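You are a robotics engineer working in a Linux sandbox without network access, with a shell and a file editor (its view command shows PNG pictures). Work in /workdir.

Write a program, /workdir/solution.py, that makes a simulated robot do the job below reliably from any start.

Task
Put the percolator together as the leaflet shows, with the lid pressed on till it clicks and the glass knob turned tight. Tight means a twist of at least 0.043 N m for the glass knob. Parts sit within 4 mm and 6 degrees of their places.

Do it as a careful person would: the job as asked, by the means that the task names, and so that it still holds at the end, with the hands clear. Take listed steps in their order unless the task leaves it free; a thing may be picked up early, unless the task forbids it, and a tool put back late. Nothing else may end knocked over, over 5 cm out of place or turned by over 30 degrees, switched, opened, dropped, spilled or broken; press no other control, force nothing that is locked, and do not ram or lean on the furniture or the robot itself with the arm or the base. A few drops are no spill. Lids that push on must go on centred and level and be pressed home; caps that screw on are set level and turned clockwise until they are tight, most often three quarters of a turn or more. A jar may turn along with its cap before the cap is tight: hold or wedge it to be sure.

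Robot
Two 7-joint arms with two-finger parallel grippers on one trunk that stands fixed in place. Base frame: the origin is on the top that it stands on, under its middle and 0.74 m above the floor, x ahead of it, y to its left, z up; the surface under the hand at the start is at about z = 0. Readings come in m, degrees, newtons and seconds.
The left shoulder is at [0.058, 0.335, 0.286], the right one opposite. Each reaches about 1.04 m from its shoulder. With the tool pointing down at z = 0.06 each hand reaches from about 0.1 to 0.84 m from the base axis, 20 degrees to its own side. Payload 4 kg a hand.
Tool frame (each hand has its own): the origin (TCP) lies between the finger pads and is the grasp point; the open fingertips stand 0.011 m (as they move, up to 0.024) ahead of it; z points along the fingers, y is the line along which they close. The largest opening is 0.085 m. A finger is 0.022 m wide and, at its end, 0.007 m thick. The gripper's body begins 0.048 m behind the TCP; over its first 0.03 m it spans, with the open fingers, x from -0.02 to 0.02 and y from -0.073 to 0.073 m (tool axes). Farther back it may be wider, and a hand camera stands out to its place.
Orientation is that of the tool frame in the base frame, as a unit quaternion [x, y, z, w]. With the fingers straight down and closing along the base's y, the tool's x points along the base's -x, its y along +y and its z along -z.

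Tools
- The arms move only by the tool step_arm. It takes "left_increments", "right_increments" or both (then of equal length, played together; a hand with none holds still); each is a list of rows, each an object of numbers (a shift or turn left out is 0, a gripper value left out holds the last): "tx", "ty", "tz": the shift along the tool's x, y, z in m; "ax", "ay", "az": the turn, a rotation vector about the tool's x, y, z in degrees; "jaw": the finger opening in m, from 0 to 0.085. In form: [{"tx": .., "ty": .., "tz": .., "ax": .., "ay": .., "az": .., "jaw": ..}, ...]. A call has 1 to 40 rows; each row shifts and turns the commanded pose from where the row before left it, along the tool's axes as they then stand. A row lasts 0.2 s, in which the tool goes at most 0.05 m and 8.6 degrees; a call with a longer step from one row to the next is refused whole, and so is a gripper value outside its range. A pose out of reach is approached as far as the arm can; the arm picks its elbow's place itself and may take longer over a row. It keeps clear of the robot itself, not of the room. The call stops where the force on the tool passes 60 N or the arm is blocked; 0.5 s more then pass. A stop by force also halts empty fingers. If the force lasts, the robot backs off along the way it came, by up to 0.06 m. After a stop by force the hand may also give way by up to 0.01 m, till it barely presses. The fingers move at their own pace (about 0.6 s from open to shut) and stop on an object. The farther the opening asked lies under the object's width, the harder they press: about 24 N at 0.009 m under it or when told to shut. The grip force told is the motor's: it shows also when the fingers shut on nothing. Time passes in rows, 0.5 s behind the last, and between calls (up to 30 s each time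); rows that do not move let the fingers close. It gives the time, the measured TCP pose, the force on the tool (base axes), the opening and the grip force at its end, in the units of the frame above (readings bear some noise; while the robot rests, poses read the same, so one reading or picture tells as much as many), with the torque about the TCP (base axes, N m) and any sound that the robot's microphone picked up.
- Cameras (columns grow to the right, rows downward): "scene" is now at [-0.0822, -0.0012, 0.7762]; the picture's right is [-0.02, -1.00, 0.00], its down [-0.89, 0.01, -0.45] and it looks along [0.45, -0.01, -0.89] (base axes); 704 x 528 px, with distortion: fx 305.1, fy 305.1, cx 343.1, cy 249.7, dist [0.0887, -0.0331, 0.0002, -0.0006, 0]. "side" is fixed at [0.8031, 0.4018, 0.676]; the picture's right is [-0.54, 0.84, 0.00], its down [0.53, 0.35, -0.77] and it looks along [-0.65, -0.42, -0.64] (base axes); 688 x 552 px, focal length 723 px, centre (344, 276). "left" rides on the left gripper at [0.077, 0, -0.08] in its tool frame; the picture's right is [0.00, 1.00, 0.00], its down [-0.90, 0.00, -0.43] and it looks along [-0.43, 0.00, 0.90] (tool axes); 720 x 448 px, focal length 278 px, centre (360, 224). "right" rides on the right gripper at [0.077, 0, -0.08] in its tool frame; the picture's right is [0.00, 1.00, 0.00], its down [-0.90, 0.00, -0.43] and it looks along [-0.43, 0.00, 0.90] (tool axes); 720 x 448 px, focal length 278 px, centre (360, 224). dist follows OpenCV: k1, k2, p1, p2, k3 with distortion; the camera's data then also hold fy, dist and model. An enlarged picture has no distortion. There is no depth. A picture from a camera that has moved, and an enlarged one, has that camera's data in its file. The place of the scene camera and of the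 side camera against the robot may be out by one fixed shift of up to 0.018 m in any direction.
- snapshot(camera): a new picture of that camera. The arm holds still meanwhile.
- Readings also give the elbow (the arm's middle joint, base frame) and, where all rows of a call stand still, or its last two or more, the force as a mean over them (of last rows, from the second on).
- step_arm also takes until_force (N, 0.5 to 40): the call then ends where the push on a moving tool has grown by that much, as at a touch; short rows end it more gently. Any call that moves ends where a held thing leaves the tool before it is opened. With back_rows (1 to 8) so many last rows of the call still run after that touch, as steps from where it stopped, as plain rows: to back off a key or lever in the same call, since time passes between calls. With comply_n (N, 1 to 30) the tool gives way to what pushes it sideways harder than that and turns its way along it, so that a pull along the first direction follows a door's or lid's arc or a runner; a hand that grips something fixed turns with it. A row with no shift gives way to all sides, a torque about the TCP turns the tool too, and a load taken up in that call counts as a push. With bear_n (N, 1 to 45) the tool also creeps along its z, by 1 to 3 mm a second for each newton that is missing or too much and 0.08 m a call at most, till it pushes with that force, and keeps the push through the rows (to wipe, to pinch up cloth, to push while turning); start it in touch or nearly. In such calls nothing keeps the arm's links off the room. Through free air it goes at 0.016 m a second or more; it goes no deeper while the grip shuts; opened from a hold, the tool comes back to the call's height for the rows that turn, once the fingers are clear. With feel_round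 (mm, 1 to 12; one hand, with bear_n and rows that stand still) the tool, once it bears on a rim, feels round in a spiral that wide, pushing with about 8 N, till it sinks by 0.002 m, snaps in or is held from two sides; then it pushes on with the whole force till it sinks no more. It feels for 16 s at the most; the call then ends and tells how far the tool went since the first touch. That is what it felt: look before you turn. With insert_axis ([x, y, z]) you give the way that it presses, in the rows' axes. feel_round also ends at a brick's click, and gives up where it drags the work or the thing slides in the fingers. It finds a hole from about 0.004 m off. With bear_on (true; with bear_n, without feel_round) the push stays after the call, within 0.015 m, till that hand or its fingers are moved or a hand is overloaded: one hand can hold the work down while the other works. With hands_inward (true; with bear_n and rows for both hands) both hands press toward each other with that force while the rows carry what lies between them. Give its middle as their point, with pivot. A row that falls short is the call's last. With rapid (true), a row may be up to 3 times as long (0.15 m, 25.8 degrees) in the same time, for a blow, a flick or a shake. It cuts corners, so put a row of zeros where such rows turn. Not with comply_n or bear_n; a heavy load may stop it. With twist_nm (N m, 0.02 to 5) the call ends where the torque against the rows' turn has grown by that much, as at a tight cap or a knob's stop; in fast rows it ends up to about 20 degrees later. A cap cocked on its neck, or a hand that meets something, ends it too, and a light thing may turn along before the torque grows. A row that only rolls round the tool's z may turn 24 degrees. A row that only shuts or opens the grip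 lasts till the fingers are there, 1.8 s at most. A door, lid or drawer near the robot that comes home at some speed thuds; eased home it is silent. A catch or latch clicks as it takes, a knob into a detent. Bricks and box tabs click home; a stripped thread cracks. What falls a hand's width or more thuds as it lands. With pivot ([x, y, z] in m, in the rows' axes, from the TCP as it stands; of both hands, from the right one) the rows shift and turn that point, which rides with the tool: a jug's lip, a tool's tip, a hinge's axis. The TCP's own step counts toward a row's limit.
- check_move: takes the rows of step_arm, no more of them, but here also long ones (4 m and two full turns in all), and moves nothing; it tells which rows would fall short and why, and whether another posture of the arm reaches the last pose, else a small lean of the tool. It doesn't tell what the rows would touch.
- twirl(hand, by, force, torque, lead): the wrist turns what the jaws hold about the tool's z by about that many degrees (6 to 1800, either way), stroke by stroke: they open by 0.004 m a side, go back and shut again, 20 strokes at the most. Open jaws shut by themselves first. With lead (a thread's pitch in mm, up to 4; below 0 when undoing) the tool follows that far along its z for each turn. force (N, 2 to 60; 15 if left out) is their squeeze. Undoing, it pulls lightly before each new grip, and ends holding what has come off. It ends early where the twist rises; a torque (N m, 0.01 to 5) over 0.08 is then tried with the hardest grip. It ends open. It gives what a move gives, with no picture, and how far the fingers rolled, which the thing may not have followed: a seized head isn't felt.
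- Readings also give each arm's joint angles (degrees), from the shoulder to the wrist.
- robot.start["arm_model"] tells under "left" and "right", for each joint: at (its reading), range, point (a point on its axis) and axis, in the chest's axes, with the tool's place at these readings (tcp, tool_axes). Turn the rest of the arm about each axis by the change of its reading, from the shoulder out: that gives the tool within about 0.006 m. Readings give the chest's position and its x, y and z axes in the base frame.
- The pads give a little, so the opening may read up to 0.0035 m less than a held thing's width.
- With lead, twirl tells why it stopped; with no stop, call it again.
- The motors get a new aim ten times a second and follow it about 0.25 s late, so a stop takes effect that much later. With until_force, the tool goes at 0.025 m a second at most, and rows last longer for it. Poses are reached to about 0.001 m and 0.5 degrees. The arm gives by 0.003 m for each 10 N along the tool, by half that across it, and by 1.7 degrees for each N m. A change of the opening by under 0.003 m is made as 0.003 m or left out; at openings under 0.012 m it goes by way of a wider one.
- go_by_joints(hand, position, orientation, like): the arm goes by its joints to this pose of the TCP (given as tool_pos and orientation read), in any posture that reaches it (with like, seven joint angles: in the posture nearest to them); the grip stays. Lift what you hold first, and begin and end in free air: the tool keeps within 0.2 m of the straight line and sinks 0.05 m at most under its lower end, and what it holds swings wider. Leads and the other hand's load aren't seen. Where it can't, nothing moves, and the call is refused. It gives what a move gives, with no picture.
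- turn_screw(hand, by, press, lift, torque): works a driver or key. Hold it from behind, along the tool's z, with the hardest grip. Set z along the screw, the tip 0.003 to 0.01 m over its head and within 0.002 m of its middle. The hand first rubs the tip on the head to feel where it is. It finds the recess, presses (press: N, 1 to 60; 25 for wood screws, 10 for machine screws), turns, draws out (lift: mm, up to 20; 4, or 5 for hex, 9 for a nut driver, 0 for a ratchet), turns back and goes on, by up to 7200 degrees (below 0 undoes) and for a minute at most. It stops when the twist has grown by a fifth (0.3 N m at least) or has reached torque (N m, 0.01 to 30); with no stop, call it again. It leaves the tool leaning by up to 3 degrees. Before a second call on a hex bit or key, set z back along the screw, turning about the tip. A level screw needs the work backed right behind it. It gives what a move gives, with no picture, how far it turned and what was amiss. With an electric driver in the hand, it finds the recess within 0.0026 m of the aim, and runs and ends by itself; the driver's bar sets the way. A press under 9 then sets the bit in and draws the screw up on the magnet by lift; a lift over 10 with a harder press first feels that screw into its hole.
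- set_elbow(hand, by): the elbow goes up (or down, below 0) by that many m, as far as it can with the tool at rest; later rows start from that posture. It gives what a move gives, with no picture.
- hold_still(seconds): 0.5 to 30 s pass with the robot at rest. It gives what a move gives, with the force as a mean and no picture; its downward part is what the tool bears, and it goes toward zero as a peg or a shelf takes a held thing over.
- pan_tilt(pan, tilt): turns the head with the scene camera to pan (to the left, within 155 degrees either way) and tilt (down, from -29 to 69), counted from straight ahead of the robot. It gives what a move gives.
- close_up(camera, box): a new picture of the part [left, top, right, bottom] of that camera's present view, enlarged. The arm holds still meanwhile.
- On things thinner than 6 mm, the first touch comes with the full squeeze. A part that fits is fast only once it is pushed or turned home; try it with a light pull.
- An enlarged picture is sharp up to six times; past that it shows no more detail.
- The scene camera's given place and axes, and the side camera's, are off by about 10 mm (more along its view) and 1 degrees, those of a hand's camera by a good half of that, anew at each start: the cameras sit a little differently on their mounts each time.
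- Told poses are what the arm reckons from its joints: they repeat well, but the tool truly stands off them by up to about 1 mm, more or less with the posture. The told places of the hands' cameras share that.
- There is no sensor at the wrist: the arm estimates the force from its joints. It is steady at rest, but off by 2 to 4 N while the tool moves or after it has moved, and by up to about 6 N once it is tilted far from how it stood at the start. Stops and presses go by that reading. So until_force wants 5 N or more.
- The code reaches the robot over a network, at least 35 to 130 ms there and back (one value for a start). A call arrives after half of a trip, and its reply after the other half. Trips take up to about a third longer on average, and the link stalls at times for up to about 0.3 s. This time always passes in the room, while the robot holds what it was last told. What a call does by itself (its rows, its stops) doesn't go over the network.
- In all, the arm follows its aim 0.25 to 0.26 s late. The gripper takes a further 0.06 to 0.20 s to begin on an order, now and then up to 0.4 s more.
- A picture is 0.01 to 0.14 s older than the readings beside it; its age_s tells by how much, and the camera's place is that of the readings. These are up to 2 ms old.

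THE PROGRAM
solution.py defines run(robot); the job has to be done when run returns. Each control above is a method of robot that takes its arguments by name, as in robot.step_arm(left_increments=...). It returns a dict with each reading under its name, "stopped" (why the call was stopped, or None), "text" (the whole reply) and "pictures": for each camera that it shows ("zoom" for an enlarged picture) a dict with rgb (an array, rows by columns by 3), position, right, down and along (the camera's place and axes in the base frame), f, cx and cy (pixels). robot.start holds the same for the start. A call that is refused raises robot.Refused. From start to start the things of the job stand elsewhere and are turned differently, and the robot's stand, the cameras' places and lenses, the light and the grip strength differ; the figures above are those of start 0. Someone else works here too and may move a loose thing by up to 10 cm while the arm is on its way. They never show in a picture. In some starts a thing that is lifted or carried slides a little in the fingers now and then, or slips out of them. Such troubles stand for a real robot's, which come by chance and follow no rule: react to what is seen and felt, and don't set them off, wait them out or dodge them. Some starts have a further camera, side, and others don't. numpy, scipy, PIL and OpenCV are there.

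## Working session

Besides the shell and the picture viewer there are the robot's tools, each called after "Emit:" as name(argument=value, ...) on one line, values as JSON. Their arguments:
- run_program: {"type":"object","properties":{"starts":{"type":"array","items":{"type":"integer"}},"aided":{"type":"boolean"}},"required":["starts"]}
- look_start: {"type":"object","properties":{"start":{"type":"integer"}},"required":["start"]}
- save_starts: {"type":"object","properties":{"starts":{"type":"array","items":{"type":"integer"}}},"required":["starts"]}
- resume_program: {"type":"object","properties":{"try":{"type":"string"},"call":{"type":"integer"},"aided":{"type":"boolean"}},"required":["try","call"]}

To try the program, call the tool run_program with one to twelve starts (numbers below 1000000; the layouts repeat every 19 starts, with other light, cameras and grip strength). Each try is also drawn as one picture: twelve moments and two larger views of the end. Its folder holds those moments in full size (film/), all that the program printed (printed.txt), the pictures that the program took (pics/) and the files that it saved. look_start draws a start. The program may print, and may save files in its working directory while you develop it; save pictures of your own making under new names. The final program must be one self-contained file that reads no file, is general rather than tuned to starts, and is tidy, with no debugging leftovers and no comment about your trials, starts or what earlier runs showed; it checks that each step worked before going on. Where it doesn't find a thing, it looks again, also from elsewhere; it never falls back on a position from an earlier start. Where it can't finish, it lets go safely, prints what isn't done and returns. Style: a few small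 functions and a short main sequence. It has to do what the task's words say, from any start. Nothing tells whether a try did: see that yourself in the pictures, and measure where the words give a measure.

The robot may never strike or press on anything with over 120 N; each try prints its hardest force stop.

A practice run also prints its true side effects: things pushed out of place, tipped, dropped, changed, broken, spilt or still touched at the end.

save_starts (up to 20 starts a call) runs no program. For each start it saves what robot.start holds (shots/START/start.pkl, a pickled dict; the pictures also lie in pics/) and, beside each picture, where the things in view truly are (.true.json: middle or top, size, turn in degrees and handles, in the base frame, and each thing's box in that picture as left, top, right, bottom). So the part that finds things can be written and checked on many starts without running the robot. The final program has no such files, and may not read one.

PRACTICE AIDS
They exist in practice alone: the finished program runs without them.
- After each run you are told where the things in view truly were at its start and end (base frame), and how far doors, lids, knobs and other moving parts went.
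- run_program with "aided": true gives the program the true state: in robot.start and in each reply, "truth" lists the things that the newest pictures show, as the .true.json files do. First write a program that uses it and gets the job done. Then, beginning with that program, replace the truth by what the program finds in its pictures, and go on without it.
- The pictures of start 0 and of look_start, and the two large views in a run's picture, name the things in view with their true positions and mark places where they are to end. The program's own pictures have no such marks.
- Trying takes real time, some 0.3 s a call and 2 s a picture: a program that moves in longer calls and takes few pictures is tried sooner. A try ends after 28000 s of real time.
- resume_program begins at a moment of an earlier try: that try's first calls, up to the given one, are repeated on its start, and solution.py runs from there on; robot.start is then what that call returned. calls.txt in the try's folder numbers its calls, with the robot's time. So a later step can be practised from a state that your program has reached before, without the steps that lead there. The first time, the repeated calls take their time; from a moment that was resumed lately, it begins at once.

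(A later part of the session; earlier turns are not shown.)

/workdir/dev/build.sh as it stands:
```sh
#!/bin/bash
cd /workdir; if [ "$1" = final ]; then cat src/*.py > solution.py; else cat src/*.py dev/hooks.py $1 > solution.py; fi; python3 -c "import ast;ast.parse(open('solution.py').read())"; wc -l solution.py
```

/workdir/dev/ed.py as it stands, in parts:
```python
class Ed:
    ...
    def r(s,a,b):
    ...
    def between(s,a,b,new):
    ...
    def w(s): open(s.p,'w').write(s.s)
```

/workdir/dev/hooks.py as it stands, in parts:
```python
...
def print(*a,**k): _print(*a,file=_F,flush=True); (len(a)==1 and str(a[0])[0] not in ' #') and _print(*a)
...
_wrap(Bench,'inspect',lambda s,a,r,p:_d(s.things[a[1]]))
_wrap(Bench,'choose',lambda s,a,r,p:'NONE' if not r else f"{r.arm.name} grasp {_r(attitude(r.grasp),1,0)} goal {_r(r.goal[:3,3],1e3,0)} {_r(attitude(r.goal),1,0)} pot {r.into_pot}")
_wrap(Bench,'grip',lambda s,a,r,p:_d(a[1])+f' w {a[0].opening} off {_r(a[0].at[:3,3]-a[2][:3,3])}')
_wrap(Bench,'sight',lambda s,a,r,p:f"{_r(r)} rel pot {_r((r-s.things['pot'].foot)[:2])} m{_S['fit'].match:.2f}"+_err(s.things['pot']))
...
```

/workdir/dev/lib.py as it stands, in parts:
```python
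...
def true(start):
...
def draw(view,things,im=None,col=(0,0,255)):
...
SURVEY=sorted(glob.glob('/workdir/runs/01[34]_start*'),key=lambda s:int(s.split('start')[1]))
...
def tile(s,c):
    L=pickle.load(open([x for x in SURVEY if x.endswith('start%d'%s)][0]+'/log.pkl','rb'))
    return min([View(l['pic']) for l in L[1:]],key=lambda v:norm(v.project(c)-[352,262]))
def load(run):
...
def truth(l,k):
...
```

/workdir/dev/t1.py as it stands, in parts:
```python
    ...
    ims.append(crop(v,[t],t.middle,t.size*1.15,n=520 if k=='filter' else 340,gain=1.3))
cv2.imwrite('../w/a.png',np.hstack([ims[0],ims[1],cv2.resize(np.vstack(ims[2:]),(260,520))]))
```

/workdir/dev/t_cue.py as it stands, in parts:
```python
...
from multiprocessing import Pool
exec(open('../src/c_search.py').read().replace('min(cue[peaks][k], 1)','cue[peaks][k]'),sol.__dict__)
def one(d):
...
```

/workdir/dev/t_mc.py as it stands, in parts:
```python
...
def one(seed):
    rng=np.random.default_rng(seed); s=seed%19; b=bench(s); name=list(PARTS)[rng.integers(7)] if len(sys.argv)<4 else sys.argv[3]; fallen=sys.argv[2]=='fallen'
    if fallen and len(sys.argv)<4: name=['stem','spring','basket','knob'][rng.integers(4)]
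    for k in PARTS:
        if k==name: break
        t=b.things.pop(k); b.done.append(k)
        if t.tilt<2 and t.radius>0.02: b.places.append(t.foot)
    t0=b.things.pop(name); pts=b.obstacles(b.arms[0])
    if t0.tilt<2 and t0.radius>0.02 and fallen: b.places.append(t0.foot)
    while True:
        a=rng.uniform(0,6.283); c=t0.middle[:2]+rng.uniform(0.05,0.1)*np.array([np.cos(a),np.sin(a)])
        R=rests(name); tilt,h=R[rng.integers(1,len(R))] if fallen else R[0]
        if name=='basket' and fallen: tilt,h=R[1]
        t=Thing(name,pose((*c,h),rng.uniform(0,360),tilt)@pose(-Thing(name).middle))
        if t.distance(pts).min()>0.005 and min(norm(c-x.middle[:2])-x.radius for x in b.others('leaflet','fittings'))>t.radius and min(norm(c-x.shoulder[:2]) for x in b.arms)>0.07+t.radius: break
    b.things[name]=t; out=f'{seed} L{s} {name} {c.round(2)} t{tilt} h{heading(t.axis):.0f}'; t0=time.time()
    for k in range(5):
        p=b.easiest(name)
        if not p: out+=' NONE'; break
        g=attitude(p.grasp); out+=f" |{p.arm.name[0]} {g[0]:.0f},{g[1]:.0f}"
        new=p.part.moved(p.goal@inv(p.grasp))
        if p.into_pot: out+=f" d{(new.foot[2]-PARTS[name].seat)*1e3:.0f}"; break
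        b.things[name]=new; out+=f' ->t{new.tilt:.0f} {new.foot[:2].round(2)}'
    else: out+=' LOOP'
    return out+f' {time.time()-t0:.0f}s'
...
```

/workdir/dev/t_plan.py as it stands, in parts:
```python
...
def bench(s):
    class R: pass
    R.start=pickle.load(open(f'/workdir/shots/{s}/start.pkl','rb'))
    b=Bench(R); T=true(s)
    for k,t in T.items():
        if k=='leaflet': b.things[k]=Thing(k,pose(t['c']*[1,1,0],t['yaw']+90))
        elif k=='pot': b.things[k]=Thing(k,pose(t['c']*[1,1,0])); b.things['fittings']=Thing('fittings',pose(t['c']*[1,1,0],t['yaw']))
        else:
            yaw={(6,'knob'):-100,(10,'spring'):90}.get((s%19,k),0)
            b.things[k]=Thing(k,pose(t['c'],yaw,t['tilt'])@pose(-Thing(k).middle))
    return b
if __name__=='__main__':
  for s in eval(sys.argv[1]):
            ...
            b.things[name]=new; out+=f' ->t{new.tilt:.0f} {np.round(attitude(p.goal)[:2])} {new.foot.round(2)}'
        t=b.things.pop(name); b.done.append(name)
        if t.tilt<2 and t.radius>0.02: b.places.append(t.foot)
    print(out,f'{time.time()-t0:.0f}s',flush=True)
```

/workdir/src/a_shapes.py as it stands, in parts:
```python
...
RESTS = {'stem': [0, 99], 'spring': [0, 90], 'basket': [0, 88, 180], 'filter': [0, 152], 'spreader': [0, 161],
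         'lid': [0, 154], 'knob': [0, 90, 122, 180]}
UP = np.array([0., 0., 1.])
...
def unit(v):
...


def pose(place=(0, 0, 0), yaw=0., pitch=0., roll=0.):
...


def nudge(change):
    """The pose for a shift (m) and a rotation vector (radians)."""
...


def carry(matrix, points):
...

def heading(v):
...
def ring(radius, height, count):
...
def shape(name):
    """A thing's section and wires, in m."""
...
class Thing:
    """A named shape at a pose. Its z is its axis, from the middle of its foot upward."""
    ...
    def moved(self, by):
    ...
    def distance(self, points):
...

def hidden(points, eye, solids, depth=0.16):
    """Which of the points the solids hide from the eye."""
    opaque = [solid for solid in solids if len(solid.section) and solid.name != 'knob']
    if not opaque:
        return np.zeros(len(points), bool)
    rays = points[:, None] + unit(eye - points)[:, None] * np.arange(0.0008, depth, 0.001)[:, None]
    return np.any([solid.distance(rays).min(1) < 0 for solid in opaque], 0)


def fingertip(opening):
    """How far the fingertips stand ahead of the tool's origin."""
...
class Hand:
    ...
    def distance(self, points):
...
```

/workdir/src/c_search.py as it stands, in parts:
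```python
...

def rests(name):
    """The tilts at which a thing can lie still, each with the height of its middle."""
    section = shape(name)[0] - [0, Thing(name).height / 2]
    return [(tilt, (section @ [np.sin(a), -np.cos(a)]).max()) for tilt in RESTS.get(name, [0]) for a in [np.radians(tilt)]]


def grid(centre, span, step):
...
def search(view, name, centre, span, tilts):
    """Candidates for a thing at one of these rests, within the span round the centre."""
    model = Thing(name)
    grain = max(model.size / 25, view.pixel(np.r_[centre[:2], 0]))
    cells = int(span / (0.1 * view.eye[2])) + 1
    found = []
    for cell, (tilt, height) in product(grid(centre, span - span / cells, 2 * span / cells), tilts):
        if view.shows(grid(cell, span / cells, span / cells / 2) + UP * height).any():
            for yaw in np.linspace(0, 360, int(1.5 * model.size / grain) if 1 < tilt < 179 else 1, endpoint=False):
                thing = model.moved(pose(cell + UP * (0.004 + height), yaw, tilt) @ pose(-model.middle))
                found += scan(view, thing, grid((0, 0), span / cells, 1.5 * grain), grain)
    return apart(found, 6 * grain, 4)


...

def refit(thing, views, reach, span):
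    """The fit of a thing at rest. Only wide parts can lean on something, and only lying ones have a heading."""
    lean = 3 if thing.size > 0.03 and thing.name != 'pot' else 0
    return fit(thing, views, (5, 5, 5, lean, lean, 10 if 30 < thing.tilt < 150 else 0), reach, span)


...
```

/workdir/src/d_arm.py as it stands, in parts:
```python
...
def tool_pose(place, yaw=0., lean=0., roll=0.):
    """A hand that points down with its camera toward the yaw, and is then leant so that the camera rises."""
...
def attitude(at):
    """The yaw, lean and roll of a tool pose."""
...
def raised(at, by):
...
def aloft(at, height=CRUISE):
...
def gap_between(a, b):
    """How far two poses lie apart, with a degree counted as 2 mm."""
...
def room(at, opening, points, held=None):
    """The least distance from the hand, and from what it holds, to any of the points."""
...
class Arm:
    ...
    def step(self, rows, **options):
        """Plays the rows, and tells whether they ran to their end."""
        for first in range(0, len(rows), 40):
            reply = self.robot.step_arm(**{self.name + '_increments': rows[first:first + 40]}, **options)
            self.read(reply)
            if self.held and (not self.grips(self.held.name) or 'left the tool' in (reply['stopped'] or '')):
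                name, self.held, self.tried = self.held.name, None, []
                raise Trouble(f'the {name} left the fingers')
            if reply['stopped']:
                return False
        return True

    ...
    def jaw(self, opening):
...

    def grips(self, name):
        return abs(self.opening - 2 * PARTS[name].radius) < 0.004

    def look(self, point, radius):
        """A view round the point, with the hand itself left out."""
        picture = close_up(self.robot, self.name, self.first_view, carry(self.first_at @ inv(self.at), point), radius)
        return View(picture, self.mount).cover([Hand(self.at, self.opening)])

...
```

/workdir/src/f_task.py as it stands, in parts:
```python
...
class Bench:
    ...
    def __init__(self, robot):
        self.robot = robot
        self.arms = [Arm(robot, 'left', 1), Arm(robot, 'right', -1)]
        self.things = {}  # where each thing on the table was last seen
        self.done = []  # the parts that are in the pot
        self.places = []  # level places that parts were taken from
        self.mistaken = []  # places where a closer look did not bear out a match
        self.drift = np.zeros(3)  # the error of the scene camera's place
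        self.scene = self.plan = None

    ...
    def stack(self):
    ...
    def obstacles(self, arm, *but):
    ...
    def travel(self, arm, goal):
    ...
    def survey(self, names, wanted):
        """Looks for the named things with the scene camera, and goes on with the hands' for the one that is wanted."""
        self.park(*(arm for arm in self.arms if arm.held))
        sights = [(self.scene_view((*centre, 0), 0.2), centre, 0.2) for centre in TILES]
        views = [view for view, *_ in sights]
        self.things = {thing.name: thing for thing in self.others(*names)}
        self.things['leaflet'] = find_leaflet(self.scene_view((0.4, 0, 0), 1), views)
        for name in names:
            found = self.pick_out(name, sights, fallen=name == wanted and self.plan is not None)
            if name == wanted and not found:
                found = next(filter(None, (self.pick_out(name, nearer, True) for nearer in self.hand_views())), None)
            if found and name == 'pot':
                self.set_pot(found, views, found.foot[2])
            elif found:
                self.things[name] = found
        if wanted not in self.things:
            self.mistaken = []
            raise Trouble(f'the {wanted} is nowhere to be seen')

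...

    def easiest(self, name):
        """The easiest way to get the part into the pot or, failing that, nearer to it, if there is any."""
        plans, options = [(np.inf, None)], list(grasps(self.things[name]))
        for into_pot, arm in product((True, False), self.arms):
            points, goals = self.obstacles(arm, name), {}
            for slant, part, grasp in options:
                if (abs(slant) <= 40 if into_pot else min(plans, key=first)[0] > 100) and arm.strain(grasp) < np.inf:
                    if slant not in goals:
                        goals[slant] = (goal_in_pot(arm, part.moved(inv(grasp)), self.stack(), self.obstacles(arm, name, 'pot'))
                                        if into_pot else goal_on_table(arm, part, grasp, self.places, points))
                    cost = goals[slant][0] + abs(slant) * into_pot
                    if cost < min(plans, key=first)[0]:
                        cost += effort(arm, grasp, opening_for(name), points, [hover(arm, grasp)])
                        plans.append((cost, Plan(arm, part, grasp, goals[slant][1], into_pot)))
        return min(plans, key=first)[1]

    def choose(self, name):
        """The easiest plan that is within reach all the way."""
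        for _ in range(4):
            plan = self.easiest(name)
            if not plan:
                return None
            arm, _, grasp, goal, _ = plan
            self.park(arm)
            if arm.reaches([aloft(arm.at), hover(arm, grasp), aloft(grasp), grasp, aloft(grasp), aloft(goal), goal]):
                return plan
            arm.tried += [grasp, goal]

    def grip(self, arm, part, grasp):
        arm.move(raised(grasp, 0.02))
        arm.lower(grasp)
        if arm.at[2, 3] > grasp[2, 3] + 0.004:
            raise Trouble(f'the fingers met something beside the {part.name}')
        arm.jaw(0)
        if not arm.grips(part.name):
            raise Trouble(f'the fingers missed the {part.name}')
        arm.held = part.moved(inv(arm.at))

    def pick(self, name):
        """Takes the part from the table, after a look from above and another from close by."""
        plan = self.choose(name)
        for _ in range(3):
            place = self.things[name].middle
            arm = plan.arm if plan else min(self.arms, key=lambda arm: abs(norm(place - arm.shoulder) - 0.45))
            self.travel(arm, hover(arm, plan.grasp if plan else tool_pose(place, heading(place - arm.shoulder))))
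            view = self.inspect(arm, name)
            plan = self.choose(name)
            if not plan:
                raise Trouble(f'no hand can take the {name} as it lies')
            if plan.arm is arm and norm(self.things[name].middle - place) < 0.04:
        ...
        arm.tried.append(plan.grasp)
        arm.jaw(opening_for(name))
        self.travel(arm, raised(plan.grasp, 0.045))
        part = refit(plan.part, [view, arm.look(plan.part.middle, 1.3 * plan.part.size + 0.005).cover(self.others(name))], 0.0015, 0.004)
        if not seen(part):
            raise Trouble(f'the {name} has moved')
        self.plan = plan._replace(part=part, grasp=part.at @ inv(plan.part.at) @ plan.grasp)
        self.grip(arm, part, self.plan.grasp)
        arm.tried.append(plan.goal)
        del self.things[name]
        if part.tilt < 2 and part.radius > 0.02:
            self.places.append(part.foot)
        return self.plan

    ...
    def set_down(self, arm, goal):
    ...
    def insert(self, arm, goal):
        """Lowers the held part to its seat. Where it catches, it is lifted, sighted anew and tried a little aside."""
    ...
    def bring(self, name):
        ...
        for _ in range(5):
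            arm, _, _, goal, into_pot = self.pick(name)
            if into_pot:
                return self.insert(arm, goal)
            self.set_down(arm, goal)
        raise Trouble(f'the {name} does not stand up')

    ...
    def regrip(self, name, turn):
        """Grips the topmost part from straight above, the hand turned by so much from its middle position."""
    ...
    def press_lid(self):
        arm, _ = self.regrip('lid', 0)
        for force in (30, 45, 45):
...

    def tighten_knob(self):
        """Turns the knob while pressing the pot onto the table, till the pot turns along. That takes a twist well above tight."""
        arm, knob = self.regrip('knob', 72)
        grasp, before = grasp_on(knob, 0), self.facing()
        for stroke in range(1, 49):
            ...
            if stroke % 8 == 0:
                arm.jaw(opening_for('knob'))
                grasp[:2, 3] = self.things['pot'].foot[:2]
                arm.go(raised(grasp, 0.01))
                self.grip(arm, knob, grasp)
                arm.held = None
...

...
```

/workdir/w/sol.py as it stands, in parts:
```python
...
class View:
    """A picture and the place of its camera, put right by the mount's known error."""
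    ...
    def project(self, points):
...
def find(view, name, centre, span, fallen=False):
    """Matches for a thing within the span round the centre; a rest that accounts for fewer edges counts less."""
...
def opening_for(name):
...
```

```bash
cd /workdir && sed -n 42,66p runs/018_start4/dev.txt | cut -c1-170; python3 - <<'E'
import sys; sys.path.insert(0,'/workdir/dev')
from lib import *
for k,t in true(4).items(): print(k,t['size'])
E
cat > src/e_plan.py <<'E'


# ---------------------------------------------------------------- planning

# Each part is centred on what it goes onto, its foot ends at the seat, and it may come to rest that much short of it.
Part = namedtuple('Part', 'onto seat short')
PARTS = {
    'stem': Part('pot', 0.004, 0.012),
    'spring': Part('stem', 0.048, 0.01),
    'basket': Part('stem', 0.066, 0.006),
    'filter': Part('basket', 0.070, 0.006),
    'spreader': Part('stem', 0.116, 0.006),
    'lid': Part('pot', 0.122, 0.005),
    'knob': Part('lid', 0.144, 0.004),
}
# A part is gripped on a band of this width, at this height over its foot and this far behind the fingertips.
# The first band is the one by which it goes into the pot; the others serve to pick it up when it has fallen over.
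Band = namedtuple('Band', 'width height depth')
BANDS = {
    'stem': [Band(0.0088, 0.127, 0.012), Band(0.0088, 0.065, 0.012)],
    'spring': [Band(0.0138, 0.011, 0.004)],
    'basket': [Band(0.0134, 0.037, 0.012), Band(0.0822, 0.018, 0.012)],
    'filter': [Band(0.0214, 0.010, 0.006), Band(0.0722, 0.001, 0.008)],
    'spreader': [Band(0.0172, 0.009, 0.005)],
    'lid': [Band(0.0298, 0.023, 0.003)],
    'knob': [Band(0.0328, 0.017, 0.005)],
}
TIPPED = {'basket': [40], 'filter': [70]}  # tilts from which a part drops onto its foot by itself
LEANS = (-41, 71)  # between these leans the hand stays off the table
Plan = namedtuple('Plan', 'arm part band grasp goal into_pot')


def gape(band):
    return min(band.width + 0.016, 0.085)


def post(x, y, radius, low, high):
    return np.vstack([ring(radius, z, 24)[0] + [x, y, 0] for z in np.arange(low, high, 0.02)])


def cheapest(options, extra):
    """Of the (cost, option) pairs, the one that costs least with its extra cost added."""
    least = np.inf, None
    for cost, option in sorted(options, key=lambda pair: pair[0]):
        if cost < least[0] and (cost := cost + extra(option)) < least[0]:
            least = cost, option
    return least


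def grasp_on(part, band, slant):
    """The tool pose that grips the part at this slant to its axis, with the fingertips off the part and the table."""
    depth = abs(np.cos(np.radians(slant))) * band.depth + abs(np.sin(np.radians(slant))) * 0.008
    at = part.at @ tool_pose(UP * band.height, lean=slant) @ pose(UP * (depth - fingertip(band.width)))
    corners = list(product((-0.011, 0.011), (-band.width / 2 - 0.004, band.width / 2 + 0.004), [fingertip(band.width)]))
    floor = part.points()[:, 2].min()
    for lift in np.arange(0, 0.012, 0.001):
        tips = carry(raised(at, lift), corners)
        if min(part.distance(tips).min(), tips[:, 2].min() - floor) > 0.0015:
            break
    return raised(at, lift)


def grasps(part, band):
    """All grasps that close about level, each as its slant, the part turned to face it, and the tool pose."""
    part = lying(part.name, part.middle, heading(part.axis), part.tilt)
    for turn, slant in product(range(0, 360, 15), range(-180, 180, 10)):
        _, lean, roll = attitude(part.at @ tool_pose(UP, turn, slant))
        if LEANS[0] < lean < LEANS[1] and abs(roll) < 12:
            turned = Thing(part.name, part.at @ pose(yaw=turn))
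            yield slant, turned, grasp_on(turned, band, slant)


def aligned(at, held, foot):
    """The tool pose next to the given one in which the held part stands upright on this point."""
    part = held.moved(at)
    return pose(foot) @ nudge([0, 0, 0, *np.cross(part.axis, UP)]) @ pose(-part.foot) @ at


def viewpoint(at, held, foot):
    """A pose in which the camera sees past the held part, straight down onto the point."""
    back = unit(at[:3, 0] * [1, 1, 0]) * max(held.radius + 0.018, 0.05)
    return aligned(at, held, foot - back + UP * 0.025)


def hover(arm, grasp):
    """A pose from which to look down on a grasp, leant as little as the reach allows."""
    place = aloft(raised(grasp, 0.1))[:3, 3]
    poses = [tool_pose(place, heading(grasp[:, 0]), lean) for lean in (0, 10, -10, 20, -20, 30, -30, 40)]
    return next((at for at in poses if arm.strain(at) < np.inf), poses[0])


def effort(arm, at):
    """How little a pose suits the arm, the more so if it has been tried in vain."""
    tried = sum(2 + 15 * (gap_between(at, other) < 0.09) for other in arm.tried)
    return arm.strain(at) + 40 * max(0, -arm.side * at[1, 3]) + tried


def crowding(arm, at, band, points, part, others=()):
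    """The cost of coming straight down to the part past the points, and of the other poses that go with that."""
    column = [raised(at, z) for z in (0, 0.012, 0.025, 0.06, 0.1, 0.15)]
    strain = max(arm.strain(other) for other in (column[3], *others))
    if strain == np.inf or any(room(other, gape(band), part.points()) < 0 for other in column[:4]):
        return np.inf
    least = min(room(other, gape(band), points) for other in (*column, *others))
    return strain / 2 + 1200 * max(0, 0.02 - least) if least > 0.003 else np.inf


def goal_in_pot(arm, held, band, stack, points):
    """The best tool pose in which to let go of the part in the pot, as deep as the hand has room, and its cost."""
    inner = np.vstack([[thing.top] if thing.name == 'stem' else thing.points() for thing in stack])
    seat, entry = (stack[0].foot + UP * z for z in (PARTS[held.name].seat, max(thing.top[2] for thing in stack)))
    for drop in np.arange(0, 0.046, 0.002):
        goals = [pose(seat + UP * drop, yaw) @ inv(held.at) for yaw in range(0, 360, 30)]
        if room(goals[0], gape(band), inner) > 0.005:
            return cheapest([(300 * drop + effort(arm, at), at) for at in goals],
                            lambda at: crowding(arm, at, band, points, held.moved(at), [viewpoint(at, held, entry)]))
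    return np.inf, None


def goal_on_table(arm, part, band, grasp, places, points):
    """The best tool pose in which to set the part down, nearer to upright or easier to get at, and its cost."""
    held, goals = part.moved(inv(grasp)), []
    for (tilt, height), side in product(rests(part.name, TIPPED), (1, -1)):
        rest = lying(part.name, UP * height, 0, side * tilt).at @ inv(held.at)
        if tilt < part.tilt + 20 and LEANS[0] < attitude(rest)[1] < LEANS[1] and abs(attitude(rest)[2]) < 1:
            goals += [(100 + tilt + cost + effort(arm, at), at)
                      for cost, place in places if tilt < part.tilt - 20 or norm(place - part.middle) > 0.08
                      for yaw in range(0, 360, 30) for at in [pose(place, yaw) @ rest]]
    return cheapest(goals, lambda at: crowding(arm, at, band, points, held.moved(at)))


def easiest(part, arms, stack, places, obstacles):
    """The easiest way to get the part into the pot or, failing that, nearer to it, if there is any."""
    points = {arm: obstacles(arm, part.name) for arm in arms}
    places = sorted(((cost + 200 * max(0, 0.2 - norm(points[arms[0]][:, :2] - place[:2], axis=1).min()), place)
                     for cost, place in places), key=lambda pair: pair[0])[:8]
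    goals, options = {}, []
    for arm, band in product(arms, BANDS[part.name][:2 if part.tilt > 30 else 1]):
        for slant, turned, grasp in grasps(part, band):
            plan = Plan(arm, turned, band, grasp, None, False)
            options.append((100 + effort(arm, grasp), (slant, plan)))
            if band == BANDS[part.name][0] and abs(slant) <= 40:
                options.append((abs(slant) + effort(arm, grasp), (slant, plan._replace(into_pot=True))))

    def goal(slant, plan):
        arm, part, band, grasp, _, into_pot = plan
        if (key := (arm, band, slant, into_pot)) not in goals:
            goals[key] = (goal_in_pot(arm, part.moved(inv(grasp)), band, stack, obstacles(arm, part.name, 'pot')) if into_pot
                          else goal_on_table(arm, part, band, grasp, places, points[arm]))
        return goals[key]

    def extra(option):
        arm, part, band, grasp, _, _ = option[1]
        cost = crowding(arm, grasp, band, points[arm], part, [hover(arm, grasp)])
        return cost + goal(*option)[0] if cost < np.inf else cost

    option = cheapest(options, extra)[1]
    return option and option[1]._replace(goal=goal(*option)[1])
E
python3 - <<'E'
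import sys; sys.path.insert(0,'dev')
from ed import Ed
Ed('src/e_plan.py').r("goals += [(100 + tilt + cost","goals += [(tilt + cost").w()
Ed('src/a_shapes.py').r('''def hidden(points''','''def lying(name, middle, yaw, tilt):
    """A thing with its middle here, tilted toward the yaw."""
    return Thing(name, pose(middle, yaw, tilt) @ pose(-Thing(name).middle))


def hidden(points''').w()
Ed('src/c_search.py').r("def rests(name):","def rests(name, more={}):").r("for tilt in RESTS.get(name, [0]) for a in [np.radians(tilt)]]","\n            for tilt in RESTS.get(name, [0]) + more.get(name, []) for a in [np.radians(tilt)]]").r(".max()) \n",".max())\n"
).r("thing = model.moved(pose(cell + UP * (0.004 + height), yaw, tilt) @ pose(-model.middle))","thing = lying(name, cell + UP * (0.004 + height), yaw, tilt)"
).r('''def refit(''','''def bare_places(views):
    """Places on the table before the robot, each with a cost that grows with the edges that show round it."""
    def cost(place):
        view = min(views, key=lambda view: norm(view.project(place) - np.array(view.open.shape[::-1]) / 2))
        field = cv2.remap(view.field(2)[0], np.float32(view.project(grid(place, 0.04, 0.002))[None]), None, cv2.INTER_LINEAR)
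        return 400 * np.percentile(norm(field, axis=2), 98) ** .5 + 30 * norm((place - [0.35, 0, 0]) * [1, 0.5, 0])

    return [(cost(place), place) for place in np.array(list(product(np.arange(0.2, 0.56, 0.05), np.arange(-0.45, 0.46, 0.05), [0])))]


def refit(''').w()
Ed('src/d_arm.py').r("        for first in range(0, len(rows), 40):\n","        width = self.opening\n        for first in range(0, len(rows), 40):\n"
).r("(not self.grips(self.held.name) or","(self.opening < width - 0.004 or").between("    def grips(self","    def look(","").w()
e=Ed('src/f_task.py')
e.r("self.places = []  # level places that parts were taken from","self.places = []  # where a part could be set down")
e.r("        for name in names:\n            found = self.pick_out","        self.places = bare_places(views)\n        for name in names:\n            found = self.pick_out")
e.between("    def easiest(self","    def choose(","")
e.r("self.easiest(name)","easiest(self.things[name], self.arms, self.stack(), self.places, self.obstacles)")
e.r("arm, _, grasp, goal, _ = plan","arm, grasp, goal = plan.arm, plan.grasp, plan.goal")
e.r("def grip(self, arm, part, grasp):","def grip(self, arm, part, band, grasp):").r("if not arm.grips(part.name):","if abs(arm.opening - band.width) > 0.004:")
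e.r("        arm.jaw(opening_for(name))\n        self.travel(arm, raised(plan.grasp","        arm.jaw(gape(plan.band))\n        self.travel(arm, raised(plan.grasp")
e.r("self.grip(arm, part, self.plan.grasp)","self.grip(arm, part, plan.band, self.plan.grasp)")
e.r('''        if part.tilt < 2 and part.radius > 0.02:
            self.places.append(part.foot)
''','')
e.r('''            arm, _, _, goal, into_pot = self.pick(name)
            if into_pot:
                return self.insert(arm, goal)
            self.set_down(arm, goal)
''','''            plan = self.pick(name)
            if plan.into_pot:
                return self.insert(plan.arm, plan.goal)
            self.set_down(plan.arm, plan.goal)
''')
e.r('''        arm.jaw(opening_for(name))
        self.travel(arm, raised(grasp_on(part, 0), 0.04))
        self.grip(arm, part, grasp_on(part, 0))
        arm.held = None
        return arm, part
''','''        band = BANDS[name][0]
        arm.jaw(gape(band))
        self.travel(arm, raised(grasp_on(part, band, 0), 0.04))
        self.grip(arm, part, band, grasp_on(part, band, 0))
        arm.held = None
        return arm, part, band
''')
e.r("arm, _ = self.regrip('lid', 0)","arm = self.regrip('lid', 0)[0]").r("arm, knob = self.regrip","arm, knob, band = self.regrip").r("grasp_on(knob, 0)","grasp_on(knob, band, 0)"
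).r("arm.jaw(opening_for('knob'))","arm.jaw(gape(band))").r("self.grip(arm, knob, grasp)","self.grip(arm, knob, band, grasp)")
e.w()
Ed('dev/hooks.py').r("a[0].at[:3,3]-a[2][:3,3]","a[0].at[:3,3]-a[3][:3,3]").r("pot {r.into_pot}","pot {r.into_pot} band {BANDS[a[0]].index(r.band)}").w()
Ed('dev/t_plan.py').r("b.easiest(name)","plan(b,name)").r("; b.done.append(name)\n        if t.tilt<2 and t.radius>0.02: b.places.append(t.foot)","; b.done.append(name)").r("    return b\n","""    d=[x for x in SURVEY if int(x.split('start')[1])%19==s%19][0]
    b.places=bare_places([View(l['pic']) for l in pickle.load(open(d+'/log.pkl','rb'))[1:]])
    return b
def plan(b,name): return easiest(b.things[name],b.arms,b.stack(),b.places,b.obstacles)
""").w()
Ed('dev/t_mc.py').r("b.easiest(name)","plan(b,name)").r("        if t.tilt<2 and t.radius>0.02: b.places.append(t.foot)\n","").r("    if t0.tilt<2 and t0.radius>0.02 and fallen: b.places.append(t0.foot)\n","").r("        b.things[name]=new; out+=f' ->t{new.tilt:.0f} {new.foot[:2].round(2)}'","""        out+=f' b{BANDS[name].index(p.band)}->t{new.tilt:.0f} {new.foot[:2].round(2)}'
        b.things[name]=Thing(name,pose(new.middle*[1,1,0])) if round(new.tilt) in TIPPED.get(name,[]) else new""").w()
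E
cd dev; export OMP_NUM_THREADS=1 OPENBLAS_NUM_THREADS=1; python3 - <<'E'
from t_plan import *
ims=[]
for s in (0,7,10):
    b=bench(s); d=[x for x in SURVEY if int(x.split('start')[1])%19==s%19][0]; v=View(pickle.load(open(d+'/log.pkl','rb'))[0]['pic'])
    im=cv2.resize(draw(v,[]),None,fx=2,fy=2)
    for c,p in b.places: cv2.putText(im,f'{c:.0f}',tuple((v.project(p)*2-[7,-4]).astype(int).tolist()),0,.38,(0,0,255))
    ims.append(im[400:850,300:1100])
cv2.imwrite('../w/a.png',np.vstack(ims))
E
timeout 400 python3 t_plan.py "range(0,19,3)"
```

```text
 choose[46] left grasp [-33.0, 0.0, -0.0] goal [303.0, -40.0, 115.0] [-60.0, 0.0, -0.0] pot True
 grip[47] basket m0.82 [300.5, 189.2, 8.4] t0.2 err[-0.5, 0.3, 0.4] tt0 w 0.0136 off [0.0, 0.3, -0.3]
   [114] NOTE ['stopped in row 5 (left hand): the held thing left the tool; the commanded pose is now the ']
the basket left the fingers
## put_in ('basket',) call 114 t 178 pic 48
 in_place[50] NO rel [1.1, -3.9, -2.8] ev [0.0, -0.03] basket m0.07 [304.0, -43.3, 63.2] t0.8 err[-12.7, -263.4, 55.2] tt0
 survey[57] 
      leaflet m0.91 [589.5, -54.4, 2.9] t0.4
      pot m0.00 [303.2, -39.5, 0.0] t0.0 err[-1.0, 0.9, -0.5] tt0
      fittings m0.61 [303.2, -39.5, 0.0] t0.0
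      basket m0.83 [323.0, 222.6, 52.9] t179.0 err[6.3, 3.0, -5.1] tt0
      lid m0.85 [388.9, -371.7, 2.4] t0.4 err[0.8, -2.7, -5.6] tt0
      filter m0.91 [417.7, 180.3, 3.4] t1.0 err[4.5, 0.2, -4.6] tt0
      spreader m0.81 [246.9, -225.7, 7.9] t0.3 err[-1.1, 1.3, -0.1] tt0
      knob m0.50 [241.7, -358.6, 2.2] t0.0 err[-0.3, -1.6, -6.2] tt0
 choose[57] left grasp [-90.0, 59.0, 1.0] goal [299.0, 190.0, 60.0] [-30.0, -32.0, -0.0] pot False
 inspect[59] basket m0.88 [316.2, 222.5, 51.2] t179.8 err[-0.9, 2.6, -6.8] tt0
 choose[59] left grasp [-86.0, 70.0, -0.0] goal [297.0, 191.0, 62.0] [-30.0, -22.0, 0.0] pot False
   [138] NOTE ['stopped in row 2 (left hand): the force on the tool changed by as much as was asked; the c']
the fingers met something beside the basket
## put_in ('basket',) call 140 t 239 pic 61
 choose[60] left grasp [-27.0, -30.0, 0.0] goal [302.0, 192.0, 55.0] [-120.0, 62.0, 0.0] pot False
 inspect[62] basket m0.82 [313.7, 219.4, 7.3] t0.1 err[-1.4, 0.4, -0.7] tt0
 choose[62] left grasp [-20.0, 0.0, -0.0] goal [303.0, -40.0, 115.0] [-60.0, 0.0, -0.0] pot True
 grip[63] basket m0.81 [313.7, 219.3, 7.5] t0.2 err[-1.3, 0.4, -0.5] tt0 w 0.0136 off [-0.4, -0.3, -0.2]
stem [0.054, 0.054, 0.142]
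spring [0.015, 0.014, 0.018]
basket [0.086, 0.086, 0.05]
filter [0.075, 0.075, 0.016]
spreader [0.089, 0.089, 0.014]
lid [0.107, 0.107, 0.028]
knob [0.034, 0.034, 0.031]
pot [0.184, 0.113, 0.129]
leaflet [0.42, 0.193, 0.265]
 0 |ste l 0,-0 d0 |spr l 15,-0 d28 |bas l -30,-0 d0 |fil r 120,10 d24 |spr l -75,10 d-0 |lid r 0,-10 d0 |kno l 30,-20 d0 4s
 3 |ste l -15,-0 d0 |spr r 60,-0 d28 |bas r 75,-0 d0 |fil l -0,-20 d26 |spr r 45,-0 d0 |lid r -15,-0 d0 |kno r -15,-30 d0 5s
 6 |ste l -60,-0 d0 |spr l -45,-0 d28 |bas r 45,-0 d0 |fil r 60,-0 d28 |spr r 15,-0 d0 |lid r 15,30 d0 |kno r 80,62 ->t90 [-0. 30.] [ 0.57 -0.25  0.02] |kno l -0,70 d-0 7s
 9 |ste l -15,-0 d0 |spr l -15,-0 d28 |bas r 75,-0 d0 |fil r 105,10 d24 |spr r 30,-0 d0 |lid l -75,-2 d0 |kno l 30,-20 d0 6s
12 |ste l -15,-0 d0 |spr l -0,-10 d34 |bas r 75,-0 d0 |fil r 90,10 d24 |spr r 30,-0 d0 |lid r 0,-9 d-0 |kno r -15,-20 d0 4s
15 |ste l 0,-0 d-0 |spr l -15,-0 d28 |bas r 75,-0 d0 |fil l -0,-20 d26 |spr l -75,10 d-0 |lid r -15,-8 d0 |kno r -15,-20 d0 5s
18 |ste l 15,-0 d-0 |spr l 0,-0 d28 |bas r 135,0 d0 |fil l 15,-20 d26 |spr r 45,-0 d0 |lid r 15,-0 d0 |kno l -75,10 d0 5s
```

View /workdir/w/a.png

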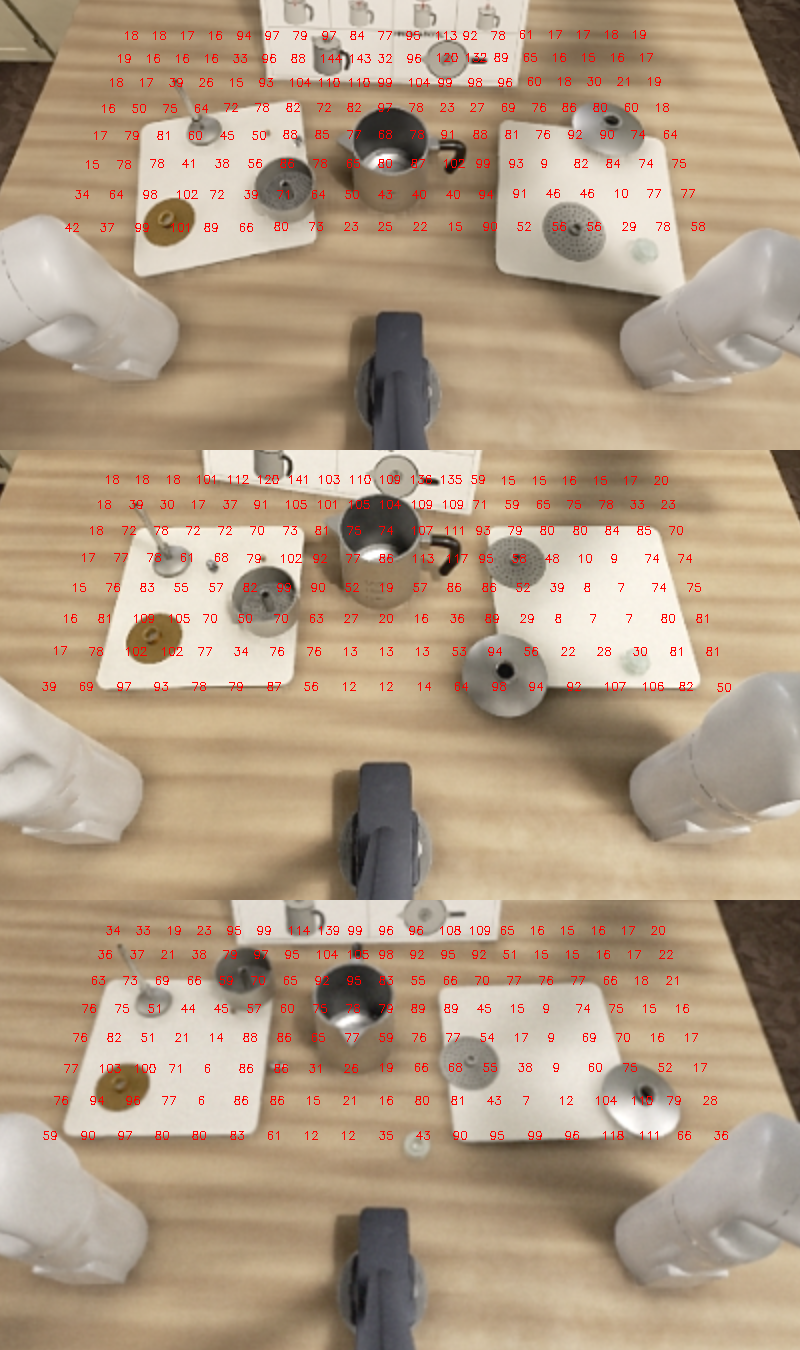

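```bash
cd /workdir/dev; export OMP_NUM_THREADS=1 OPENBLAS_NUM_THREADS=1; python3 - <<'E'
from lib import *
for run,I,name in (('018_start4',(58,59,45,46),'basket'),('019_start0',(69,70,54,55),'filter'),('019_start2',(88,89),'lid'),('019_start1',(67,68),'spreader')):
    L=load(run)
    for i in I:
        l=L[i]; t=truth(l,name); t0=time.time()
        F=find(view(l),name,np.array(t['centre']),0.015,True)
        print(run,i,name,'true',t['tilt'],[(round(float(f.match),2),round(f.tilt)) for f in sorted(F,key=lambda f:-f.match)],f'{time.time()-t0:.0f}s')
E
timeout 480 python3 t_mc.py "range(200)" fallen > ../w/mc_f.txt; wc -l ../w/mc_f.txt; grep -cE "NONE|LOOP" ../w/mc_f.txt; grep -E "NONE|LOOP" ../w/mc_f.txt | head -40; grep -vE "NONE|LOOP" ../w/mc_f.txt | head -20
```

```text
018_start4 58 basket true 0 [(0.79, 1), (0.7, 180), (0.41, 89), (0.26, 87)] 1s
018_start4 59 basket true 0 [(0.82, 0), (0.66, 180), (0.34, 88), (0.13, 88)] 1s
018_start4 45 basket true 0 [(0.78, 0), (0.64, 179), (0.4, 89), (0.21, 87)] 1s
018_start4 46 basket true 0 [(0.84, 0), (0.64, 180), (0.35, 88), (0.31, 89)] 1s
019_start0 69 filter true 180 [(0.81, 153), (0.73, 157), (0.7, 3), (0.65, 158)] 0s
019_start0 70 filter true 180 [(0.68, 154), (0.49, 155), (0.48, 158), (0.43, 2)] 0s
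019_start0 54 filter true 0 [(0.92, 0), (0.63, 158), (0.61, 156), (0.53, 150)] 0s
019_start0 55 filter true 0 [(0.89, 0), (0.42, 154), (0.41, 155), (0.4, 154)] 0s
019_start2 88 lid true 0 [(0.72, 0), (0.5, 155), (0.47, 155), (0.38, 156)] 1s
019_start2 89 lid true 0 [(0.7, 0), (0.44, 155), (0.41, 154), (0.27, 155)] 1s
019_start1 67 spreader true 0 [(0.86, 1), (0.62, 162), (0.47, 163)] 0s
019_start1 68 spreader true 0 [(0.89, 0), (0.63, 165), (0.45, 164), (0.42, 162)] 0s
200 ../w/mc_f.txt
54
0 L0 basket [0.25 0.21] t88 h-67 NONE 0s
3 L3 stem [0.4 0.3] t99 h172 |l -8,-31 b1->t99 [0.57 0.4 ] NONE 1s
7 L7 basket [0.37 0.11] t88 h108 NONE 1s
9 L9 knob [ 0.16 -0.24] t180 h-102 |l -87,50 b0->t90 [0.31 0.46] |l 30,-40 b0->t90 [0.46 0.46] |l 30,-40 b0->t90 [0.31 0.46] |l 30,-40 b0->t90 [0.46 0.46] |l 30,-40 b0->t90 [0.31 0.46] LOOP 6s
14 L14 knob [ 0.22 -0.31] t122 h-129 |l 51,-8 b0->t90 [0.37 0.4 ] |l 0,-30 b0->t90 [0.52 0.4 ] |l 0,-30 b0->t90 [0.37 0.4 ] |l 0,-30 b0->t90 [0.52 0.4 ] |l 0,-30 b0->t90 [0.37 0.4 ] LOOP 2s
16 L16 basket [0.22 0.16] t88 h-136 NONE 0s
20 L1 spring [0.29 0.17] t90 h-172 NONE 1s
28 L9 knob [ 0.24 -0.37] t180 h18 |l -72,70 b0->t90 [0.31 0.46] |l 30,-40 b0->t90 [0.46 0.46] |l 30,-40 b0->t90 [0.31 0.46] |l 30,-40 b0->t90 [0.46 0.46] |l 30,-40 b0->t90 [0.31 0.46] LOOP 3s
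30 L11 stem [0.36 0.21] t99 h-147 |l 33,-41 b1->t99 [0.41 0.49] |l 30,-31 b1->t99 [0.57 0.4 ] |l 0,-31 b1->t99 [0.41 0.49] |l 30,-31 b1->t99 [0.57 0.4 ] |l 0,-31 b1->t99 [0.41 0.49] LOOP 5s
32 L13 stem [0.28 0.05] t99 h165 NONE 2s
33 L14 spring [0.3  0.26] t90 h-174 NONE 0s
36 L17 stem [0.32 0.29] t99 h-167 |l 13,-31 b1->t99 [0.62 0.45] |l 0,-11 b1->t99 [0.24 0.04] |l -60,-11 b1->t99 [0.62 0.45] |l 0,-11 b1->t99 [0.24 0.04] |l -60,-11 b1->t99 [0.62 0.45] LOOP 8s
49 L11 spring [0.32 0.08] t90 h-135 NONE 1s
51 L13 knob [ 0.17 -0.33] t90 h-77 NONE 0s
56 L18 basket [0.35 0.31] t88 h-164 |l 16,-12 b1->t88 [0.52 0.4 ] |l -0,-12 b1->t88 [0.57 0.45] |l -0,-12 b1->t88 [0.52 0.4 ] |l -0,-12 b1->t88 [0.57 0.45] |l -0,-12 b1->t88 [0.52 0.4 ] LOOP 2s
64 L7 knob [ 0.16 -0.32] t90 h-51 NONE 0s
67 L10 spring [0.34 0.2 ] t90 h107 NONE 1s
68 L11 spring [0.42 0.05] t90 h-135 |l 45,0 b0->t90 [0.36 0.45] |l 30,-30 b0->t90 [0.51 0.4 ] |l 0,-30 b0->t90 [0.36 0.45] |l 30,-30 b0->t90 [0.51 0.4 ] |l 0,-30 b0->t90 [0.36 0.45] LOOP 3s
70 L13 spring [0.25 0.17] t90 h-13 NONE 1s
71 L14 spring [0.27 0.26] t90 h-131 NONE 0s
76 L0 knob [ 0.26 -0.34] t180 h28 |l -62,50 b0->t90 [0.31 0.46] |l 30,-40 b0->t90 [0.41 0.46] |l 30,-40 b0->t90 [0.31 0.46] |l 30,-40 b0->t90 [0.41 0.46] |l 30,-40 b0->t90 [0.31 0.46] LOOP 3s
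77 L1 knob [ 0.22 -0.32] t180 h-47 |l -92,50 b0->t90 [0.32 0.35] |l 0,-40 b0->t90 [0.31 0.46] |l 30,-40 b0->t90 [0.32 0.35] |l -0,-40 b0->t90 [0.31 0.46] |l 30,-40 b0->t90 [0.32 0.35] LOOP 3s
78 L2 spring [0.49 0.2 ] t90 h-59 NONE 1s
81 L5 spring [0.35 0.3 ] t90 h-140 |l 40,-30 b0->t90 [0.51 0.4 ] |l 0,-30 b0->t90 [0.41 0.45] |l 30,-30 b0->t90 [0.51 0.4 ] |l 0,-30 b0->t90 [0.41 0.45] |l 30,-30 b0->t90 [0.51 0.4 ] LOOP 2s
88 L12 stem [0.34 0.2 ] t99 h-112 |l 68,-31 b1->t99 [0.57 0.4 ] |l -0,-31 b1->t99 [0.46 0.49] |l 30,-31 b1->t99 [0.57 0.4 ] |l 0,-31 b1->t99 [0.46 0.49] |l 30,-31 b1->t99 [0.57 0.4 ] LOOP 5s
89 L13 basket [0.21 0.05] t88 h-166 NONE 1s
90 L14 spring [0.34 0.22] t90 h-108 NONE 1s
91 L15 spring [0.42 0.2 ] t90 h105 NONE 2s
93 L17 knob [ 0.17 -0.34] t90 h-121 NONE 0s
94 L18 stem [0.34 0.47] t99 h-157 |l 23,-31 b1->t99 [0.62 0.45] |l -0,-31 b1->t99 [0.62 0.35] |l 0,-31 b1->t99 [0.62 0.45] |l 0,-31 b1->t99 [0.62 0.35] |l 0,-31 b1->t99 [0.62 0.45] LOOP 3s
95 L0 basket [0.3  0.13] t88 h148 NONE 1s
97 L2 basket [0.19 0.32] t88 h65 NONE 0s
99 L4 basket [0.23 0.16] t88 h-139 NONE 0s
101 L6 knob [0.65 0.23] t122 h106 NONE 1s
104 L9 knob [ 0.15 -0.37] t90 h135 NONE 0s
108 L13 knob [ 0.15 -0.43] t90 h86 NONE 0s
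113 L18 stem [0.4  0.47] t99 h-140 |l 40,-31 b1->t99 [0.62 0.45] |l -0,-31 b1->t99 [0.62 0.35] |l 0,-31 b1->t99 [0.62 0.45] |l 0,-31 b1->t99 [0.62 0.35] |l 0,-31 b1->t99 [0.62 0.45] LOOP 4s
120 L6 knob [0.76 0.18] t90 h-152 NONE 1s
133 L0 knob [ 0.18 -0.24] t122 h-46 NONE 0s
136 L3 stem [0.39 0.29] t99 h134 |l -46,-21 b1->t99 [0.57 0.4 ] NONE 1s
1 L1 basket [0.29 0.19] t88 h112 |r 112,2 b1->t40 [0.49 0.39] |l 15,-0 d0 1s
2 L2 spring [0.39 0.33] t90 h33 |l 33,-40 b0->t0 [0.4  0.35] |l 2,0 d28 2s
4 L4 knob [ 0.18 -0.29] t90 h63 |l -117,50 d0 0s
5 L5 knob [ 0.45 -0.25] t122 h19 |r 19,18 b0->t90 [0.49 0.39] |l 60,-40 b0->t0 [0.5 0.4] |l 10,-0 d0 2s
6 L6 basket [0.27 0.  ] t88 h-5 |r -5,2 b1->t40 [ 0.54 -0.29] |r 0,-0 d-0 1s
8 L8 spring [0.48 0.15] t90 h-76 |l -76,10 b0->t90 [0.49 0.45] |l 0,-30 b0->t0 [0.5  0.45] |l 21,0 d28 3s
10 L10 knob [0.2  0.04] t122 h-175 |l -175,-2 b0->t90 [0.31 0.26] |l 60,60 d0 2s
11 L11 stem [0.47 0.26] t99 h25 |l 25,-39 b0->t0 [0.35 0.45] |l 21,-0 d-0 2s
12 L12 spring [0.36 0.29] t90 h65 |l 65,-40 b0->t0 [0.5 0.4] |l 12,0 d28 3s
13 L13 knob [ 0.25 -0.46] t180 h28 |r -32,-40 b0->t90 [ 0.35 -0.27] |r 90,-20 b0->t0 [ 0.35 -0.25] |r 15,-0 d0 4s
15 L15 basket [0.26 0.14] t88 h-154 |l -154,2 b1->t40 [0.54 0.46] |l 15,-0 d-0 1s
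17 L17 knob [ 0.28 -0.25] t180 h77 |r 17,-20 b0->t90 [ 0.39 -0.19] |r -30,-40 b0->t0 [ 0.4 -0.2] |r 17,-0 d0 6s
18 L18 spring [0.34 0.26] t90 h30 |l 30,-40 b0->t0 [0.5 0.4] |l 2,-0 d28 1s
19 L0 spring [0.4  0.13] t90 h22 |l 22,10 b0->t90 [0.44 0.45] |l 30,-40 b0->t0 [0.55 0.45] |l 9,0 d28 3s
21 L2 knob [ 0.19 -0.28] t122 h-133 |r 47,-38 b0->t122 [ 0.31 -0.14] |r 30,-8 b0->t90 [ 0.31 -0.14] |l -150,-20 b0->t0 [ 0.3  -0.15] |r 42,0 d0 6s
22 L3 spring [0.15 0.28] t90 h-53 |r -53,-20 b0->t0 [0.55 0.35] |l 5,-0 d28 2s
23 L4 basket [0.27 0.15] t88 h-125 |l -125,2 b1->t40 [0.3  0.33] |l -0,-10 d-0 1s
24 L5 spring [0.4  0.25] t90 h-65 |l -65,-20 b0->t0 [0.5 0.4] |l 8,0 d28 3s
25 L6 stem [0.27 0.07] t99 h132 |r 132,-29 b1->t0 [ 0.55 -0.3 ] |r 1,-0 d0 2s
26 L7 spring [0.37 0.3 ] t90 h-103 |l -103,-20 b0->t0 [0.45 0.45] |l 9,0 d28 2s
```

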